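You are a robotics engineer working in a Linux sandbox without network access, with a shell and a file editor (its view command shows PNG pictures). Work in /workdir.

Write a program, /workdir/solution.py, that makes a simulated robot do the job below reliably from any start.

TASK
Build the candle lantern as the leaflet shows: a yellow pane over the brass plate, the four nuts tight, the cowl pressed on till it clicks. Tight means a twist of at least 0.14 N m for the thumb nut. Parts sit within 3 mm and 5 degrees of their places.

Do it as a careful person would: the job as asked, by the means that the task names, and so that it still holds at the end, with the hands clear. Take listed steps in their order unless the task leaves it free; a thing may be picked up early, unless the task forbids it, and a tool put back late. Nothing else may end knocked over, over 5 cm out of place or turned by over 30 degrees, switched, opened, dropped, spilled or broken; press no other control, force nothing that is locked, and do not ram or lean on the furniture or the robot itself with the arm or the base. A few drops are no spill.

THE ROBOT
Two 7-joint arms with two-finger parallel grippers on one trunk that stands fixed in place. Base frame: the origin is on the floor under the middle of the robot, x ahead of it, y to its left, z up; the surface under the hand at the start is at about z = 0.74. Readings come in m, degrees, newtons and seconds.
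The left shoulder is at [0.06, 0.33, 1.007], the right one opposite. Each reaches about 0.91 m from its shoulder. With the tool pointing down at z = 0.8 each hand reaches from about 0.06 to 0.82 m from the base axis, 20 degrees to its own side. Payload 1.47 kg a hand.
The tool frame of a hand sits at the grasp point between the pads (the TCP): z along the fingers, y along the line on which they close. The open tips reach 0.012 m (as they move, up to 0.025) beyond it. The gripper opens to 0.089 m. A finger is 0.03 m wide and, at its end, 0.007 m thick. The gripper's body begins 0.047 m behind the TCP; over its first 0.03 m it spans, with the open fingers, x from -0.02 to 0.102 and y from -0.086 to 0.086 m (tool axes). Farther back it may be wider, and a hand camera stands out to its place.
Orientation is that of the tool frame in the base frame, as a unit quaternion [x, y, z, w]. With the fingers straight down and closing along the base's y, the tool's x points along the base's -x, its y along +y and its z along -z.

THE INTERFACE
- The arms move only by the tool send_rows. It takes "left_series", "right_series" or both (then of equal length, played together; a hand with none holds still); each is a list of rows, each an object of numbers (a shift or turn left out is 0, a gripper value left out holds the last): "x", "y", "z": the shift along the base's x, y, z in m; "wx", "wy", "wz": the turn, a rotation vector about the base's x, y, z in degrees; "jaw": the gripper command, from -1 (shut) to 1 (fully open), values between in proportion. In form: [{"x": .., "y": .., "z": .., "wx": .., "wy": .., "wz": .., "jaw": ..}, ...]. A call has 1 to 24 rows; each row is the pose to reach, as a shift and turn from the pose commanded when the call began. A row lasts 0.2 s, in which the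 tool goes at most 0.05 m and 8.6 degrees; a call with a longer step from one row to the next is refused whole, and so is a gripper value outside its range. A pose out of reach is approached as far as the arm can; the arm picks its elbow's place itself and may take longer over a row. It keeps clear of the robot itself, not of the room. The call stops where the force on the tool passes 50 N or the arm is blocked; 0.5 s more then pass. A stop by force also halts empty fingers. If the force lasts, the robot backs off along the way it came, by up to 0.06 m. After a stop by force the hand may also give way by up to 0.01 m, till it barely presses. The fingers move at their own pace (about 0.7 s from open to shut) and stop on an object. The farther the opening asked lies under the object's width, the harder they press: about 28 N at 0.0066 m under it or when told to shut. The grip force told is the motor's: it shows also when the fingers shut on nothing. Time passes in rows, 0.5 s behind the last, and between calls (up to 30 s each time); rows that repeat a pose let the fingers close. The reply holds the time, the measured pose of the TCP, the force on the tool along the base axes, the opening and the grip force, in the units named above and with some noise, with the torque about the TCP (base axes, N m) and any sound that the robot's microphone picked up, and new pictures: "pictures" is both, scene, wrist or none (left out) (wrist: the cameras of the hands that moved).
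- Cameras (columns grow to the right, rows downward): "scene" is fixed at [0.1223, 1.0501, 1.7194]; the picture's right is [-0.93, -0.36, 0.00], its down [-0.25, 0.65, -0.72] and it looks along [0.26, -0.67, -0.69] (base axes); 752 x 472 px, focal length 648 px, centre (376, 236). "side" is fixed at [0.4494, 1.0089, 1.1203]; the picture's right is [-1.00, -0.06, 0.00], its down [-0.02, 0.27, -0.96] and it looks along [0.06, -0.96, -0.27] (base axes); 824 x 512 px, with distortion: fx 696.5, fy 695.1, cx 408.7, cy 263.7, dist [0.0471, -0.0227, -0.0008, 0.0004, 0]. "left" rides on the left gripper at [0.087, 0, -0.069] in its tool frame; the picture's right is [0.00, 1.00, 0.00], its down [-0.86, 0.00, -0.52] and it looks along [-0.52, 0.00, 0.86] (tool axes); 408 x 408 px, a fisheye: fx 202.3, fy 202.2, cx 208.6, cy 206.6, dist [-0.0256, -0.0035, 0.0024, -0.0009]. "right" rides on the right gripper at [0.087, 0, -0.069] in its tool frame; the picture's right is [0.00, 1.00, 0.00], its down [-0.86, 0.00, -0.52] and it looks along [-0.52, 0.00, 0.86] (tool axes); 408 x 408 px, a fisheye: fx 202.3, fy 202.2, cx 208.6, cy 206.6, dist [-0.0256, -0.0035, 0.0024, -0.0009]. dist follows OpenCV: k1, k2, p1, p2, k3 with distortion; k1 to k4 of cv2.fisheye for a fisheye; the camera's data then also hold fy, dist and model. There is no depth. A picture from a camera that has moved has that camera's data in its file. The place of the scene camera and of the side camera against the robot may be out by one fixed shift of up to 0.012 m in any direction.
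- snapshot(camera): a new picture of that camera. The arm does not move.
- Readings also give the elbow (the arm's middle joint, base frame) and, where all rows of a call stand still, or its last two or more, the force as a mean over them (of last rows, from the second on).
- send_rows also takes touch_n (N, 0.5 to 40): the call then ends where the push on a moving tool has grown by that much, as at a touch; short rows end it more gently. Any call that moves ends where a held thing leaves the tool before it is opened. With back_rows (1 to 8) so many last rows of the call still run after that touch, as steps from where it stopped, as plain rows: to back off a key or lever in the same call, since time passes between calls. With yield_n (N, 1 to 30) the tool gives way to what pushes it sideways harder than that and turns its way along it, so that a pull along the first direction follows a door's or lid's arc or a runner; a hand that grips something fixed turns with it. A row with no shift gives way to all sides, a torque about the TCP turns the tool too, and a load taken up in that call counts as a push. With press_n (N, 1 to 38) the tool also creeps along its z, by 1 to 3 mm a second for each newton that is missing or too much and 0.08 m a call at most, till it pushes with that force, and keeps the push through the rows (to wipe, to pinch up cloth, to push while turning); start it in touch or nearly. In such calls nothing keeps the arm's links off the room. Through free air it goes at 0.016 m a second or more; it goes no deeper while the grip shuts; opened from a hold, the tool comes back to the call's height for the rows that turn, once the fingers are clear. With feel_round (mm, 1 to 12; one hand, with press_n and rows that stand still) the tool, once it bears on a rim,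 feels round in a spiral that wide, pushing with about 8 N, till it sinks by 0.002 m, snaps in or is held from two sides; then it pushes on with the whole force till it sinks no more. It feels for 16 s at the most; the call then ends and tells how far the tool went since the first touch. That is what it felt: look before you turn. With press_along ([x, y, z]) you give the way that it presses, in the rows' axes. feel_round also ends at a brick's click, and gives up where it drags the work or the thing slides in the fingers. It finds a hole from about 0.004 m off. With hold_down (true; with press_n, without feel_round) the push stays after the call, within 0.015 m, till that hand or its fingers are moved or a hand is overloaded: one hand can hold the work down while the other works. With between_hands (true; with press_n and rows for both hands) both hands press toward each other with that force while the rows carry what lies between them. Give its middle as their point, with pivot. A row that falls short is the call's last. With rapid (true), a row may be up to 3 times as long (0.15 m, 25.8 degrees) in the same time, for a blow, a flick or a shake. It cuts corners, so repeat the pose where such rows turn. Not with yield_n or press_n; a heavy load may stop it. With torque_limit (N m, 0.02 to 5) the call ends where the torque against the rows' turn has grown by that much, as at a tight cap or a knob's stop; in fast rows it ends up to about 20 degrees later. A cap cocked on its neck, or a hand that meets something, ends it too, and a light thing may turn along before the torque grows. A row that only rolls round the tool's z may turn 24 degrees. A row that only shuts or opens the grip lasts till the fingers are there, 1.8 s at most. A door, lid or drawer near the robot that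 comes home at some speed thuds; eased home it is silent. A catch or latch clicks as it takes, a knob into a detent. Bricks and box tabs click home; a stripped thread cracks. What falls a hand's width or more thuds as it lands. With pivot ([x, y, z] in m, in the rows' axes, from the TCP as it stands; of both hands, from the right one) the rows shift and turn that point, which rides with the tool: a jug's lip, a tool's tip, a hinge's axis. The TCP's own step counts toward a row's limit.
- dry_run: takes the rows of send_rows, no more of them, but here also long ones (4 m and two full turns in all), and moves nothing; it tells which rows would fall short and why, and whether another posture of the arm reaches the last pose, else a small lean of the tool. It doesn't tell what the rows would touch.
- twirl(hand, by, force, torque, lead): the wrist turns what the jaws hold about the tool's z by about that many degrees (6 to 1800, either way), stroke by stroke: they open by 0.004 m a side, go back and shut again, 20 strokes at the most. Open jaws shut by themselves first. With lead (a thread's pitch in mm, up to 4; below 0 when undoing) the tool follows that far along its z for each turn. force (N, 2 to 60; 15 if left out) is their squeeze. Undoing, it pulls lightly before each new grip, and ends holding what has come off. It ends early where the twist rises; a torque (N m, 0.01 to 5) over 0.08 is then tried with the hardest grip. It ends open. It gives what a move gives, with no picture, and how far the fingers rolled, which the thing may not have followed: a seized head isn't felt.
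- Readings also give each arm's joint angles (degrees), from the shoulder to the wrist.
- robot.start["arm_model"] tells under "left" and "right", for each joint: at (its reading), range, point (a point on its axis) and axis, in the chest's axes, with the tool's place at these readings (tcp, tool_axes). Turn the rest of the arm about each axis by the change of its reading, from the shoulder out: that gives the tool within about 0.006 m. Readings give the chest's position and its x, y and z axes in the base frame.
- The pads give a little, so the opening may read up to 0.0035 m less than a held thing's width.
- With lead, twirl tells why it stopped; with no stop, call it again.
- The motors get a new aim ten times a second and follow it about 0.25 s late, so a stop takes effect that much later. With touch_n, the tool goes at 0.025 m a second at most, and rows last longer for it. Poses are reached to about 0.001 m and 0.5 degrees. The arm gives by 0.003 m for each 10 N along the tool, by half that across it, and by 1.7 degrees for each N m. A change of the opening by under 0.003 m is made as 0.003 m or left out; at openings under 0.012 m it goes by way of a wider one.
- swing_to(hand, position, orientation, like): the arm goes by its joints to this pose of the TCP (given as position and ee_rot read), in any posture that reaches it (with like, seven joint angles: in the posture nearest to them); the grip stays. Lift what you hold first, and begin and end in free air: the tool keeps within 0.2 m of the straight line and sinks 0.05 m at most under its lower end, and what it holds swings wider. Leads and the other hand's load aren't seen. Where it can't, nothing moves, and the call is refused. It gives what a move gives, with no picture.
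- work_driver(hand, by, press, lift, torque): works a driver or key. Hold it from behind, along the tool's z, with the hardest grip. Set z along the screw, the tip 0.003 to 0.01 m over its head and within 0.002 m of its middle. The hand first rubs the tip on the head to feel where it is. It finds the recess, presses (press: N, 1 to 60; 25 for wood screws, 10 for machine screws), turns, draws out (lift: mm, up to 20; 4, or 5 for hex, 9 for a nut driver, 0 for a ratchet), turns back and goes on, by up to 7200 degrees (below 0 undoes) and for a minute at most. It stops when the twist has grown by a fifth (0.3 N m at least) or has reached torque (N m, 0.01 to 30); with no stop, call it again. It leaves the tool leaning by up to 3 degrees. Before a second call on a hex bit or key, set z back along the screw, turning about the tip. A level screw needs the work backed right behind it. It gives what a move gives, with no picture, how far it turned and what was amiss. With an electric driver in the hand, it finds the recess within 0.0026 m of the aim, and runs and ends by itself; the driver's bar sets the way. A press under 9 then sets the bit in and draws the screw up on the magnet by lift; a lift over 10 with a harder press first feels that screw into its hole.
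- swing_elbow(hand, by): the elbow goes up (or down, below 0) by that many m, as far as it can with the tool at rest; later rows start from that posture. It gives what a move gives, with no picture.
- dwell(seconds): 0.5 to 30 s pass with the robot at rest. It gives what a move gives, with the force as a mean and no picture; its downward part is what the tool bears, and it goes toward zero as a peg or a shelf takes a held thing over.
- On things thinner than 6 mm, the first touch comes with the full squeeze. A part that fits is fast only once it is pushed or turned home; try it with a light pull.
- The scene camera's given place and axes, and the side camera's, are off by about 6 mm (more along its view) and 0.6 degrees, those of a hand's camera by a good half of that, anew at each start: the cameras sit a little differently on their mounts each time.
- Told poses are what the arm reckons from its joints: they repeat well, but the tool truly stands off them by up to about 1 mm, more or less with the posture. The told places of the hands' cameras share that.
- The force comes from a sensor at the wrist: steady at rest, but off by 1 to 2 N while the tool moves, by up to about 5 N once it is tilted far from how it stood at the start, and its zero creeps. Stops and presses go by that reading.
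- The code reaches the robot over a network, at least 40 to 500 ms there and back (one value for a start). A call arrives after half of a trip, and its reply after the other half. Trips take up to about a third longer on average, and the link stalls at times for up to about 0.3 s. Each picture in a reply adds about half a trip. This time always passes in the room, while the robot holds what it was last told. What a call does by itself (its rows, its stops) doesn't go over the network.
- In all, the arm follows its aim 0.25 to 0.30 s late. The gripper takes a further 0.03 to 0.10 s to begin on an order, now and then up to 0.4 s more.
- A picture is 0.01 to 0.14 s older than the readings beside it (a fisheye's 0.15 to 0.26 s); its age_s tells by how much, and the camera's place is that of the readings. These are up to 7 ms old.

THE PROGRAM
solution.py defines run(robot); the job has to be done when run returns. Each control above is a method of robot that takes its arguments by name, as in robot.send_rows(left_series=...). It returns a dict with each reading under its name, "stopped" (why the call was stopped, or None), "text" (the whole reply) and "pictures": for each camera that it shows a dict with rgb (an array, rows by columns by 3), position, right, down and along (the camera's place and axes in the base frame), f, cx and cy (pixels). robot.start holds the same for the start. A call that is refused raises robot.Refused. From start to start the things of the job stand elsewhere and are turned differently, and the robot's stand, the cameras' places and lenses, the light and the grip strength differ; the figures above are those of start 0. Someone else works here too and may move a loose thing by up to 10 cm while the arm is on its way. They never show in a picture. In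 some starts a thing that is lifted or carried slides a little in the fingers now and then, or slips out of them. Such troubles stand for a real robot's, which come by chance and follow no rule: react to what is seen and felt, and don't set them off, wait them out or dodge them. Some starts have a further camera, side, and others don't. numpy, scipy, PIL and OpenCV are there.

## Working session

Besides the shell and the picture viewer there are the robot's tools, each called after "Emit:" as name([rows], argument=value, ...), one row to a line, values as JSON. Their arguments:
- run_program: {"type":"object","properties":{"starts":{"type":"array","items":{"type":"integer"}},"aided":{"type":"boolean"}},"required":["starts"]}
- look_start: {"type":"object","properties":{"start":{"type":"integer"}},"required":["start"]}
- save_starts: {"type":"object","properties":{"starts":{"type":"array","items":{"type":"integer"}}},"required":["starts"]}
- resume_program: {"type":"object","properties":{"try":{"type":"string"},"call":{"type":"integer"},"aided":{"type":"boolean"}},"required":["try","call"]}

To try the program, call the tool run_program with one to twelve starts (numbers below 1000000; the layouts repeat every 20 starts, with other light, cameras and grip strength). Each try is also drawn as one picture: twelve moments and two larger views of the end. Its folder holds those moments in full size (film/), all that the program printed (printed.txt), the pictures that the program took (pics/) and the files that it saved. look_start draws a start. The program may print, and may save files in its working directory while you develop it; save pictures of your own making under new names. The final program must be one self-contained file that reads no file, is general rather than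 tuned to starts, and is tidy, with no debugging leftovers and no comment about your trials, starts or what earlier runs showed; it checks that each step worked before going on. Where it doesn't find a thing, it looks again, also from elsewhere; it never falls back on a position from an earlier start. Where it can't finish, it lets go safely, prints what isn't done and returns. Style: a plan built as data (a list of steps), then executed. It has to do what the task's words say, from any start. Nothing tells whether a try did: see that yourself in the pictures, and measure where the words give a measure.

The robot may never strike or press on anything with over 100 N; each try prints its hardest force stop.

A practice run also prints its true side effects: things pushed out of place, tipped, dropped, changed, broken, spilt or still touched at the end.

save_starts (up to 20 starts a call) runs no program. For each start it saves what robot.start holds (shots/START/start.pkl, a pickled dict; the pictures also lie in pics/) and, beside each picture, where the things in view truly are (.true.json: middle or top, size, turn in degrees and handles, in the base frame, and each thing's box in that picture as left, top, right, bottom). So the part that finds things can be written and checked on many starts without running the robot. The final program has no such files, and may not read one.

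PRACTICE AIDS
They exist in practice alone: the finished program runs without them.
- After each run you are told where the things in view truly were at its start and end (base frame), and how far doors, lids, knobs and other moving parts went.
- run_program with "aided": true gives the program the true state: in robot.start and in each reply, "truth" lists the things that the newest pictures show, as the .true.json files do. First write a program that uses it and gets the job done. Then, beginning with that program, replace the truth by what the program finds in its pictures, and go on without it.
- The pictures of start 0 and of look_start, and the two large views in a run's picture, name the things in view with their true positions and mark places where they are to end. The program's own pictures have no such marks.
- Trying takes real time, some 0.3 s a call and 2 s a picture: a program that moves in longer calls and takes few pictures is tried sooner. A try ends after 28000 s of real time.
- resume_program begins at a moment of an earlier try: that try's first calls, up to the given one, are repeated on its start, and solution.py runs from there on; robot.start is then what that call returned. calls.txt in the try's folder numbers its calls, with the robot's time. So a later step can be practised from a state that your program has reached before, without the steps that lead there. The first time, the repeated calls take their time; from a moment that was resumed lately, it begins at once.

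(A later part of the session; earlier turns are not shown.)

```bash
cd /workdir && ls . src dev runs && wc -l src/*.py solution.py && cat dev/harness.py dev/mk.py
```

```text
.:
dev
pics
runs
shots
solution.py
src
start0

dev:
a.png
a0.png
a1.png
b.png
c.png
colours.pkl
dim.py
ed.py
eng.py
explib.py
found_1.pkl
found_10.pkl
found_14.pkl
found_17.pkl
found_20.pkl
found_22.pkl
found_24.pkl
found_25.pkl
found_26.pkl
found_27.pkl
found_29.pkl
found_3.pkl
found_31.pkl
found_32.pkl
found_33.pkl
found_8.pkl
harness.py
lay.py
lay2.py
leaf.png
lg.sh
mk.py
ortho.py
osheet.py
parts0.py
run0.py
run1.py
run2.py
run3.py
sc0.png
sc1.png
sc2.png
sc3.png
sc4.png
show.py
sum.py
t1.py
t10.py
t11.py
t12.py
t13.py
t14.py
t15.py
t16.py
t17.py
t18.py
t19.py
t2.py
t20.py
t21.py
t22.py
t23.py
t24.py
t3.py
t4.py
t5.py
t6.py
t7.py
t8.py
t9.py
v1.py
x1.py
x2.py

runs:
002_start0
003_start0
004_start0
005_start0
006_start1
006_start10
006_start14
006_start17
006_start3
006_start8
007_start0
008_start0
009_start0
010_start0
011_start0
012_start0
013_start20
013_start22
013_start24
013_start25
013_start26
013_start27
013_start29
013_start31
013_start32
013_start33
014_start40
014_start41
014_start42
014_start43
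015_start43
016_start43

src:
a_geometry.py
b_shapes.py
c_parts.py
d_vision.py
e_finder.py
f_hand.py
g_bench.py
h_builder.py
i_plan.py
    93 src/a_geometry.py
   128 src/b_shapes.py
   151 src/c_parts.py
   251 src/d_vision.py
   191 src/e_finder.py
   178 src/f_hand.py
   251 src/g_bench.py
   446 src/h_builder.py
    56 src/i_plan.py
  1789 solution.py
  3534 total

import pickle as _pk, time as _tm, traceback as _tb
S6=np.array([1e3,1e3,1e3,57.3,57.3,57.3])
_LOG=[]
def _fmt(a):
    if isinstance(a,Body):
        return f"[{getattr(getattr(a,'kind',None),'name','')} {(a.value[:3,3]*1000).round(2)} yaw {yaw_of(a.value):.2f} n {(a.value[:2,2]*57.3).round(2)} sup {a.support:.2f}/{a.count}]"
    if isinstance(a,float): return f"{a:.4g}"
    return str(a)
def dbg(*a): _LOG.append(f"{REC.n if REC else 0}: "+" ".join(_fmt(x) for x in a))
def say(r): return [l for l in r['text'].split('\n') if not l.startswith(('left_','right_','chest','t:')) and 'joints allow' not in l]
_STATES={}
def keep(b,i):
    _STATES[i]=dict(call=REC.n,parts=[(p.kind.name,p.value,p.seat) for p in b.parts],table=b.table,hands=[(h.mount.value,h.aim) for h in b.hands],start={k:REC.start[k] for k in('arm_model','chest position')})
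    dbg('KEEP',i)
def restore(b,st):
    K={k.name:k for k in globals().values() if isinstance(k,Kind)}
    b.parts=[]; b.table=st['table']
    for n,v,seat in st['parts']: p=Part(K[n],v); p.seat=seat; b.parts.append(p)
    b.base=next(p for p in b.parts if p.kind is BASE)
    for h,(m,aim,*_) in zip(b.hands,st['hands']): h.mount.value=m; h.aim=aim
class _Rec:
    def __init__(s,r): s.r=r; s.start=r.start; s.Refused=r.Refused; s.log=[('start',{},r.start)]; s.n=0
    def __getattr__(s,k):
        f=getattr(s.r,k)
        def g(**kw):
            s.n+=1
            try: r=f(**kw)
            except s.Refused as e:
                s.log.append((k,kw,('refused',str(e)))); raise
            s.log.append((k,kw,r)); return r
        return g
_run=run
STATE=None
REC=None
def run(robot):
    global REC
    np.set_printoptions(suppress=True,precision=2,linewidth=200)
    REC=_Rec(robot); t=_tm.time()
    if STATE: REC.start={**STATE['start'],**REC.start}; REC.n=STATE['call']; REC.log=[('start',{},REC.start)]*(REC.n+1)
    try: _run(REC)
    except Exception: print(_tb.format_exc()[-700:])
    finally:
        _pk.dump(REC.log,open('log.pkl','wb')); _pk.dump(_STATES,open('states.pkl','wb')); open('dbg.txt','w').write("\n".join(_LOG)+"\n"); print('SLID',sum('SLID' in l for l in _LOG),'hops',sum('lowered' in l for l in _LOG),'calls',REC.n,'real',round(_tm.time()-t),'cpu',round(_tm.process_time()))
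"""mk.py body [run key]: build solution.py from src + dev/body, optionally resuming from a kept state"""
import sys,glob,pickle,base64
s=''.join(open(f).read() for f in sorted(glob.glob('/workdir/src/*.py')))
if sys.argv[1]!='-': s+=open(f'/workdir/dev/{sys.argv[1]}.py').read()
s+=open('/workdir/dev/harness.py').read()
if len(sys.argv)>2:
    d=glob.glob(f'/workdir/runs/{sys.argv[2]}*/')[0]; st=pickle.load(open(d+'states.pkl','rb'))[int(sys.argv[3])]; st['step']=int(sys.argv[3])
    s+=f"\nimport base64\nSTATE=_pk.loads(base64.b64decode({base64.b64encode(pickle.dumps(st))!r}))\n"; print('resume',d,'call',st['call'])
open('/workdir/solution.py','w').write(s); compile(s,'s','exec')
```

```bash
cd /workdir && cat src/h_builder.py src/i_plan.py
```

```text
# ---------------------------------------------------------------------------
# Handling the parts
# ---------------------------------------------------------------------------

TOUCH = 3.5
ROOM = 16 * MM          # how much wider the fingers open to pass a part
ROUND_HOPS = [(0, 0, 0)] + [(x, y, 0) for x, y in polygon(1.1, sides=6)]
PANE_HOPS = [(0, 0, 0), (0, 0.7, 0), (0, -0.7, 0), (0, 0.5, 0.9), (0, 0.5, -0.9),
             (0, -0.5, 0.9), (0, -0.5, -0.9), (0, 1.4, 0), (0, -1.4, 0)]
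STROKE = 150.0          # how far the wrist rolls to either side of its middle
TWIST = 0.16            # N m: a little more than a tight nut needs
HOLD = 7.0              # N: the push that keeps the lantern from turning with a nut


@dataclass
class Seat:
    """Where a part belongs, in the base's frame."""
    kind: Kind
    place: np.ndarray
    entry: float            # the height of its foot where it first meets the lantern
    host: Kind = BASE       # the sort of part that takes it
    proud: float = 0.0      # how far above its place it comes to rest if it is only set on
    push: float = 0.0       # the force that clicks it home from there

    def places(self):
        return [self.place @ pose(yaw=yaw) for yaw in np.arange(0, 360, self.kind.period or 30)]


@dataclass
class Way:
    """How a part gets from where it is to a place."""
    cost: float
    hand: Hand = None
    grip: np.ndarray = None
    index: int = 0


class Builder(Bench):
    def __init__(self, robot):
        super().__init__(robot)
        self.barred = []    # poses that an arm has turned out not to reach
        self.target = None  # the part that is being worked with

    # Choosing

    def ways(self, part, places, leans=(0,), hands=None):
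        """The best way to take the part to one of places."""
        kind, best = part.kind, Way(math.inf)
        for hand in hands or self.hands:
            placing = {}
            for grip in (grip for lean in leans for grip in kind.grips(lean)):
                tool = part.value @ grip
                if any(other is hand and np.allclose(tool, barred, atol=0.1) for other, barred in self.barred):
                    continue
                cost = self.cost(hand, tool, kind.width + ROOM, grip[2, 3], part) + (180 - tilt_of(tool)) / 10
                for index, place in enumerate(places if cost < best.cost else []):
                    key = (np.round(place @ grip, 4) + 0.0).tobytes()
                    if key not in placing:
                        placing[key] = self.cost(hand, place @ grip, kind.width + 10 * MM, grip[2, 3], part)
                    if cost + placing[key] < best.cost:
                        best = Way(cost + placing[key], hand, grip, index)
        return best

    def free_spots(self, part):
        """Places on the table for the part, those with the most room and nearest to it first."""
        radius = np.hypot(*part.cloud[:, :2].T).max() * (0.85 if part.kind.period == 90 else 1.0)
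        spots = [spot for spot in np.mgrid[0.28:0.69:0.015, -0.3:0.46:0.015].reshape(2, -1).T
                 if cv2.pointPolygonTest(self.table, tuple(spot), True) > radius]
        things = np.vstack([apply(other.value, other.cloud[other.cloud[:, 2] < 0.1][::3])[:, :2] for other in self.standing(part)])
        room = np.array([np.linalg.norm(things - spot, axis=1).min() for spot in spots]) - radius
        rating = np.minimum(room, 0.06) - 0.05 * np.linalg.norm(spots - part.middle[:2], axis=1)
        return [pose(*spots[i], TABLE_HEIGHT) for i in np.argsort(-rating) if room[i] > 0.012]

    def occupant(self, seat):
        return next((part for part in self.lantern() if part.kind is seat.kind and apart(part.seat, seat.place) < 5 * MM), None)

    # Picking up and putting down

    def sight(self, views, part, spread):
        """Fit the part to pictures taken on the way to it."""
        before = part.value
        if part.seat is not None:
            there = self.sight_lantern(views)
        else:
            part.rest(spread, spread / MM, 0.5 * MM)
            self.refine(views, [part], reaches=(7.0, 4.0, 2.5, 1.5, 1.0))
            share = cover(views[-1:], part, self.scene(part))
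            dbg("sight", part, round(share, 2), (part.value - before)[:3, 3] * 1000)
            there = part.support > 0.4 and share > 0.1 and part.support + share > 0.9
        if not there:
            part.value = before
            raise Moved(f"the {part.kind.name} is not where it was")

    def reach_for(self, hand, part, grip):
        """Bring the open fingers round the part, looking twice on the way."""
        kind = part.kind
        self.travel(hand, part.value @ grip @ pose(0, 0.04), jaw=jaw_for(kind.width + ROOM))
        views = [hand.look()]
        self.sight(views, part, 4 * MM)
        goal = part.value @ grip
        self.travel(hand, goal)
        hand.lower([(goal[2, 3] + kind.height - kind.tips + 0.02, 0.01)], TOUCH)
        views.append(hand.look())
        if kind in PANES:
            self.sight(views[1:], part, 0.2 * MM)
        else:
            self.sight(views, part, 2 * MM)
        if kind is POST:
            before = part.value
            self.find_grooves(self.overview + views, part)
            if not np.allclose(part.value, before):
                raise Trouble("the post's grooves face another way")
        goal = part.value @ grip
        hand.move(at_height(goal, hand.aim[2, 3] - 8 * MM), 0.01)
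        hand.lower([(goal[2, 3], 0.01)], TOUCH)
        if hand.tool[2, 3] > goal[2, 3] + 2 * MM:
            raise Moved(f"the fingers met something on the way down to the {kind.name}")

    def grasp(self, hand, part):
        hand.shut()
        dbg("shut", hand.gap, hand.force)
        if abs(hand.gap + 0.5 * MM - part.kind.width) > min(3 * MM, 0.5 * part.kind.width):
            hand.open(part.kind.width + ROOM)
            raise Moved(f"the {part.kind.name} is not between the fingers")

    def pick(self, way, part):
        hand = way.hand
        try:
            self.reach_for(hand, part, way.grip)
        except OutOfReach:
            self.barred.append((hand, part.value @ way.grip))
            raise
        self.grasp(hand, part)
        off = offset_from(hand.tool, part.value @ way.grip) * [1, 0, 1, 0, 1, 0]    # the pads centre it and square it up
        part.grasp = part.value = nudged(np.eye(4), off) @ inverse(way.grip)
        part.held, hand.held = True, part
        dbg("LIFT", part.kind.name, hand.reply["t"], hand.tool[:3, 3])
        hand.move(shifted(hand.aim, z=0.02), 0.007)
        self.rise(hand)

    def release(self, hand):
        part = hand.held
        part.value, part.held, hand.held = hand.tool @ part.value, False, None
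        hand.open(part.kind.width + 10 * MM)

    def put_down(self, hand, place):
        part = hand.held
        goal = place @ inverse(part.value)
        self.travel(hand, goal)
        hand.lower([(goal[2, 3] + 8 * MM, 0.01), (goal[2, 3] - 5 * MM, 1.5 * MM)], TOUCH)
        dbg("put down, short", (hand.tool[2, 3] - goal[2, 3]) * 1000)
        if not hand.stopped or hand.tool[2, 3] - goal[2, 3] > part.kind.height - part.kind.tips:
            raise Trouble(f"the {part.kind.name} does not come down on the table")
        self.release(hand)
        part.value = place
        self.rise(hand)

    def relay(self, part, suits, turns):
        """Set the part down elsewhere on the table, at a spot that suits what is to follow."""
        for spot in self.free_spots(part):
            places = [spot @ pose(yaw=yaw_of(part.value) + yaw) for yaw in turns]
            if suits(places[0]):
                way = self.ways(part, places)
                if way.cost > 4:
                    way = self.ways(part, places, (0, 12, -12, 24, -24))
                if way.hand:
                    dbg("RELAY", part.kind.name, way.hand.name, way.cost, 180 - tilt_of(way.grip), spot[:2, 3])
                    self.pick(way, part)
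                    return self.put_down(way.hand, places[way.index])
        raise Trouble(f"the {part.kind.name} cannot be brought within reach")

    # Fitting a part to the lantern

    def sight_held(self, view, part):
        """Find the part between the fingers, where it may have slid down."""
        others, down = self.scene(), -view.tool[2, :3]
        slides = np.arange(-12, (part.kind.height - part.kind.tips) / MM, 1.5) * MM
        places = [shifted(part.grasp, *(slide * down)) for slide in slides]
        pixels = pixels_over(view, np.vstack([apply(view.tool @ place, part.shape.corners()) for place in places]), (24, 140))
        edges, tones = [], []
        for part.value in places:
            edges.append(likeness(view, part, others))
            tones.append(tones_on(view, part, others, pixels))
        scores = np.array(edges) + 20 * np.array([(tone - 0.5).sum() for tone in tones]) / (len(tones[np.abs(slides).argmin()]) + 20)
        beside = np.pad(scores, 2, "edge")      # the ends of a part make a sharp peak, its sides do not
        best = int(np.argmax(scores - 0.8 * np.maximum(beside[:-4], beside[4:]) - 0.5 * (np.abs(slides) > 2 * MM) - 20 * np.abs(slides)))
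        slid = abs(slides[best]) > 2 * MM
        part.value = places[best] if slid else part.grasp
        part.expect((0.6 * MM, 0.4 * MM, 2 * MM if slid else 0.6 * MM), (0.12, 0.6 if slid else 0.25, 0.35), inverse(part.value))
        if not part.kind.period:
            part.weight[5, 5] += 1e8
        fit([(view, [part])], (), others, (2.5, 1.5, 1.0))
        view.load = [(part.shape, part.place(view))]
        dbg("held", "SLID" if slid else "", round(slides[best] * 1000), (part.value - part.grasp)[:3, 3] * 1000, part)

    def entrance(self, seat, place):
        """Where the place is, going by the tops of the one or two parts that take the new one."""
        hosts = sorted((part for part in self.lantern() if part.kind is seat.host), key=lambda part: apart(part.seat, place))[:2]
        back = inverse(self.base.value)
        tops = [apply(back @ host.value, (0, 0, host.kind.height)) for host in hosts]
        feet = [host.seat[:3, 3] for host in hosts]
        if len(hosts) == 1:
            twist = yaw_of(back @ hosts[0].value @ inverse(hosts[0].seat))
        else:
            twist = math.degrees(np.cross(unit(feet[1] - feet[0]), unit(tops[1] - tops[0]))[2])
        return self.base.value @ pose(*np.mean(tops, 0)[:2], 0, twist) @ pose(*-np.mean(feet, 0)[:2]) @ place

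    def aim(self, hand, seat, place):
        """Bring the held part close over its place; returns the tool's pose with it seated."""
        part, views = hand.held, []
        hover = seat.entry + 6 * MM - place[2, 3]
        for _ in range(5):
            views = views[-1:] + [hand.look()]
            self.sight_held(views[-1], part)
            if not self.sight_lantern(views):
                self.seek_lantern()
                self.travel(hand, self.base.value @ place @ inverse(part.value))
                views = []
                continue
            goal = self.entrance(seat, place) @ inverse(views[-1].slack.value @ part.value)
            shift, rotation = difference(goal, hand.tool)
            dbg("error", shift * 1000, rotation)
            if -shift[2] < hover + 0.02 and np.linalg.norm(shift[:2]) < 3 * MM:
                return goal
            hand.move(at_height(goal, max(hand.aim[2, 3], goal[2, 3] + hover)))
            hand.lower([(goal[2, 3] + hover, 0.01)], TOUCH)
        raise Trouble(f"the {part.kind.name} cannot be lined up")

    def insert(self, hand, seat, place):
        """Lower the held part into its place. Where it meets an edge, it is set down beside that, or feels its way."""
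        part = hand.held
        self.travel(hand, self.base.value @ place @ inverse(part.value))
        corners = part.shape.corners()
        hops = PANE_HOPS if part.kind in PANES else ROUND_HOPS[:1] if part.kind is POST else ROUND_HOPS
        for attempt in range(4):
            goal = self.aim(hand, seat, place)
            foot = apply(part.value, corners[corners[:, 2] < corners[:, 2].min() + 0.1 * MM])
            seated, slid = goal[2, 3], max(0.0, (part.value - part.grasp)[2, 3])
            entry = seated + seat.entry - place[2, 3]
            legs = [(entry + 1.5 * MM, 2 * MM), (entry - 4.5 * MM, 0.7 * MM), (seated + 5 * MM, 0.01), (seated - slid - 4 * MM, 1.5 * MM)]

            def short():
                return hand.tool[2, 3] - seated - seat.proud

            for x, y, yaw in hops:
                hand.settle(at_height(goal @ pose(x * MM, y * MM, 0, yaw), entry + 5 * MM), foot)
                hand.lower(legs, 3.0)
                dbg("lowered, short", short() * 1000, hand.force, hand.torque, bool(hand.stopped))
                if short() > 6 * MM and (part.kind is POST or attempt > 1 and not seat.proud):
                    hand.feel(3 * MM)
                    hand.lower(legs[2:], 3.0)
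                    dbg("lowered, felt", short() * 1000)
                if part.kind is POST and short() < 6 * MM:
                    if self.find_pocket(hand, short):
                        return
                elif short() < (2.5 if seat.proud else 1.6) * MM:
                    return
                hand.move(at_height(hand.aim, max(entry, hand.tool[2, 3]) + 5 * MM), 0.007)
        raise Trouble(f"the {part.kind.name} does not go in")

    def find_pocket(self, hand, short):
        """Work a post that is down its rod into the square pocket; short tells how far it still has to go."""
        for twist in (2.0, -4.0, 2.0, 0.0):
            if abs(short()) < 0.7 * MM or hand.feel(1.5 * MM) > 2 * MM or short() < 1.2 * MM:
                dbg("lowered, pocket", short() * 1000)
                return True
            hand.move(shifted(hand.aim, z=2 * MM) @ pose(yaw=twist))
        return False

    def press(self, hand, part, force):
        """Push down on the part, listening for its click."""
        hand.heard = ""
        hand.lower([(hand.tool[2, 3] - 16 * MM, MM)], force)
        part.fast = "snap" in hand.heard
        dbg("pressed", part.fast, hand.tool[:3, 3] * 1000, hand.force, say(hand.reply))
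        hand.move(shifted(hand.aim, z=max(0.0, hand.force[2]) * 0.3 * MM), 0.005)

    def confirm(self, hand, part):
        """Look whether the part sits in its place."""
        self.rise(hand)
        aside = hand.aim @ pose(0, 0.04)
        self.travel(hand, aside if hand.reaches(aside, EASY_REACH) else hand.aim @ pose(0, -0.04))
        views = [hand.look()]
        for _ in range(2):
            if not self.sight_lantern(views):
                self.seek_lantern()
            share, off = cover(views, part, self.scene(part)), offset_from(self.base.value @ part.seat, part.value)
            dbg("confirm", part, round(share, 2), off * S6)
            if part.support + share > 0.8 and np.linalg.norm(off[:3]) < 2.5 * MM:
                return
            views = self.look_around(part.middle)
        part.seat = None
        raise Moved(f"the {part.kind.name} is not in its place")

    def choose(self, seat):
        """A part for the seat and a way to it; the part is first set down nearer if no hand reaches both."""
        for _ in range(3):
            parts, places = self.loose(seat.kind), [self.base.value @ place for place in seat.places()]
            if not parts:
                raise Moved(f"no {seat.kind.name} is to be found")
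            way, self.target = min(((self.ways(part, places), part) for part in parts), key=lambda pair: pair[0].cost)
            if way.hand:
                return way, self.target
            self.target = min(parts, key=lambda part: apart(part.value, self.base.value))
            self.relay(self.target, lambda place: self.ways(Part(seat.kind, place), places).cost < 6, range(0, 360, 45))
        raise Trouble(f"no hand can bring the {seat.kind.name} to its place")

    def install(self, seat):
        if self.occupant(seat):
            return
        way, part = self.choose(seat)
        place = seat.places()[way.index]
        dbg("STEP", seat.kind.name, "-", "-", way.hand.name, way.cost)
        self.pick(way, part)
        self.insert(way.hand, seat, place)
        if seat.push:
            self.press(way.hand, part, seat.push)
        self.release(way.hand)
        part.seat = shifted(place, z=0.0 if part.fast else seat.proud)
        part.value = self.base.value @ part.seat
        self.confirm(way.hand, part)

    def go_to(self, part):
        """The way to grip a part on the lantern."""
        self.target, way = part, self.ways(part, [part.value])
        if not way.hand:
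            raise Trouble(f"no hand reaches the {part.kind.name}")
        return way

    def tighten(self, seat):
        """Turn the nut down, stroke by stroke, until the twist says that it is tight."""
        nut = self.occupant(seat)
        way = self.go_to(nut)
        hand = way.hand
        self.reach_for(hand, nut, way.grip)
        centre, before, turned = hand.aim, self.base.value, 0.0

        def regrip(roll):
            hand.open(NUT.width + 10 * MM)
            hand.twist(hand.side * hand.joints[6] - roll, 23)
            hand.move(pose(*centre[:3, 3], yaw_of(hand.tool)) @ FLIP)
            self.grasp(hand, nut)

        def rep(tag):
            dbg("nut", tag, round(turned), hand.reply["t"], (hand.tool - centre)[:3, 3] * 1000, hand.force, hand.torque, hand.gap, (hand.stopped or "")[:80])

        for _ in range(14):
            regrip(STROKE)
            roll = hand.joints[6]
            hand.twist(2 * STROKE, 23, press_n=HOLD, torque_limit=0.1)
            turned += abs(hand.joints[6] - roll)
            rep("fast")
            if hand.stopped:
                break
        regrip(60)
        rep("regrip")
        hand.twist(30, 2, press_n=HOLD, torque_limit=TWIST)
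        rep("limit")
        nut.fast = bool(hand.stopped)
        for _ in range(6):
            hand.send([hand.aim @ pose(yaw=y) for y in (1, 2, 3, 3, 3, 3)], press_n=HOLD)
            rep("slow")
        hand.open(NUT.width + 10 * MM)
        rep("open")
        nut.seat = at_height(nut.seat, seat.place[2, 3])
        self.confirm(hand, nut)
        dbg("NOTE nut", nut.fast, round(turned), offset_from(before, self.base.value)[[0, 1, 5]] * S6[[0, 1, 5]])

    def click(self, seat):
        """If the cowl has not clicked in the fingers, push it home with the fingertips on its dome."""
        cowl = self.occupant(seat)
        if cowl.fast:
            return
        way = self.go_to(cowl)
        hand = way.hand
        self.travel(hand, cowl.value @ way.grip, jaw=-1.0)
        self.sight([hand.look()], cowl, 2 * MM)
        goal = at_height(cowl.value @ way.grip, cowl.top + tip_reach(0.0))
        self.travel(hand, goal)
        hand.lower([(goal[2, 3] + 8 * MM, 0.01), (goal[2, 3] - 0.012, MM)], TOUCH)
        self.press(hand, cowl, 35)
        if not cowl.fast:
            raise Trouble("the cowl does not click")
        cowl.seat = seat.place
        self.confirm(hand, cowl)

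    def bring_base(self):
        """See that the hand that serves the racks reaches all over the base."""
        rack = np.mean([part.middle for part in self.loose(POST, *PANES)], 0)
        hand = min(self.hands, key=lambda hand: math.dist(hand.shoulder, rack))

        def suits(place, limit=EASY_REACH):
            return all(hand.stretch(downward(*apply(place, (x, y, 0))[:2], self.travel_height(0.08), 0)) < limit for x, y in CORNERS)

        self.target = self.base
        if not suits(self.base.value, FULL_REACH - 5 * MM):
            self.relay(self.base, suits, (0,))
            if not self.sight_lantern(self.look_around(self.base.middle, HALF + 0.12)):
                self.seek_lantern()
            self.overview = self.survey()
        self.find_plate(self.overview)

    # Getting over a trouble

    def recover(self, trouble):
        """Free the hands, and find out afresh what has changed."""
        spot = self.target.middle if self.target else None
        for hand in self.hands:
            if hand.held and isinstance(trouble, Dropped):
                part, spot = hand.held, hand.tool[:3, 3]
                self.release(hand)
                if part is self.base:
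                    self.move_lantern(pose(*part.value[:2, 3], TABLE_HEIGHT, yaw_of(part.value)))
                else:
                    self.parts.remove(part)
            elif hand.held:
                self.set_aside(hand)
                spot = self.target.middle
            self.rise(hand)
        if isinstance(trouble, (Moved, Dropped)):
            self.seek(spot)
            dbg("NOTE seek", *self.loose(self.target.kind), [kind.name for kind in self.missing()])

    def set_aside(self, hand):
        part = hand.held
        self.rise(hand)
        held, part.value = part.value, hand.tool @ part.value
        spots = [spot @ pose(yaw=yaw_of(part.value) + yaw) for spot in self.free_spots(part) for yaw in SIDES]
        part.value = held
        self.put_down(hand, next(spot for spot in spots if self.cost(hand, spot @ inverse(held), OPEN, 0.08) < math.inf))

    def carry_out(self, step):
        """Do the step, and after a trouble put things in order and try again."""
        trouble = None
        for _ in range(6):
            try:
                if trouble:
                    self.recover(trouble)
                return step.action(self, *step.arguments)
            except Trouble as new:
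                dbg("TROUBLE", type(new).__name__, new)
                print("trouble:", new)
                trouble = new
        raise trouble


# ---------------------------------------------------------------------------
# The plan
# ---------------------------------------------------------------------------

RECESS, POCKET = 13 * MM, 13 * MM
POST_TOP = POCKET + POST_LENGTH
FRAME_TOP = POST_TOP + FRAME_THICKNESS
HOOD_FOOT = FRAME_TOP - 6.5 * MM
COWL_FOOT = HOOD_FOOT + 41 * MM


@dataclass
class Step:
    name: str
    action: object
    arguments: tuple = ()


def make_plan():
    """The leaflet's steps, in the frame of a base whose brass plate is on its -y side."""
    def fit_in(name, *seat):
        return Step(name, Builder.install, (Seat(*seat),))

    plan = [Step("find the parts", Builder.find_kit),
            Step("have the base within reach and find its brass plate", Builder.bring_base),
            fit_in("the dish into the recess", DISH, pose(z=RECESS), PLATE_TOP),
            fit_in("the candle into the dish", CANDLE, pose(z=RECESS + 3 * MM), RECESS + 16 * MM, DISH)]
    for i, (x, y) in enumerate(CORNERS):
        plan.append(fit_in(f"post {i + 1} over its rod", POST, pose(x, y, POCKET, 180 + 90 * i), ROD_TOP))
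    for i, (kind, yaw) in enumerate([(YELLOW_PANE, 0), (YELLOW_PANE, 180), (TEAL_PANE, 90), (TEAL_PANE, 270)]):
        plan.append(fit_in(f"{kind.name} {i % 2 + 1} into its grooves", kind, pose(yaw=yaw) @ pose(0, -ROD, PLATE_TOP), POST_TOP, POST))
    plan.append(fit_in("the frame over the rods", FRAME, pose(z=POST_TOP), ROD_TOP))
    for i, (x, y) in enumerate(CORNERS[::2] + CORNERS[1::2]):
        plan.append(fit_in(f"nut {i + 1} onto its rod", NUT, pose(x, y, FRAME_TOP), ROD_TOP, BASE, 5 * MM))
        plan.append(Step(f"nut {i + 1} tight", Builder.tighten, plan[-1].arguments))
    plan.append(fit_in("the hood into the frame", HOOD, pose(z=HOOD_FOOT), FRAME_TOP, FRAME))
    plan.append(fit_in("the cowl onto the chimney", COWL, pose(z=COWL_FOOT), HOOD_FOOT + 50 * MM, HOOD, 8 * MM, 6.0))
    plan.append(Step("the cowl clicked home", Builder.click, plan[-1].arguments))
    return plan


def run(robot):
    builder, plan, done = Builder(robot), make_plan(), 0
    try:
        if STATE:
            restore(builder, STATE); done = STATE["step"]
        for step in plan[done:]:
            keep(builder, done)
            builder.carry_out(step)
            done += 1
    except (Trouble, robot.Refused) as trouble:
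        print(f"Stopped, as {trouble}. Not done: " + "; ".join(step.name for step in plan[done:done + 1]))
    for hand in builder.hands:
        builder.park(hand)
```

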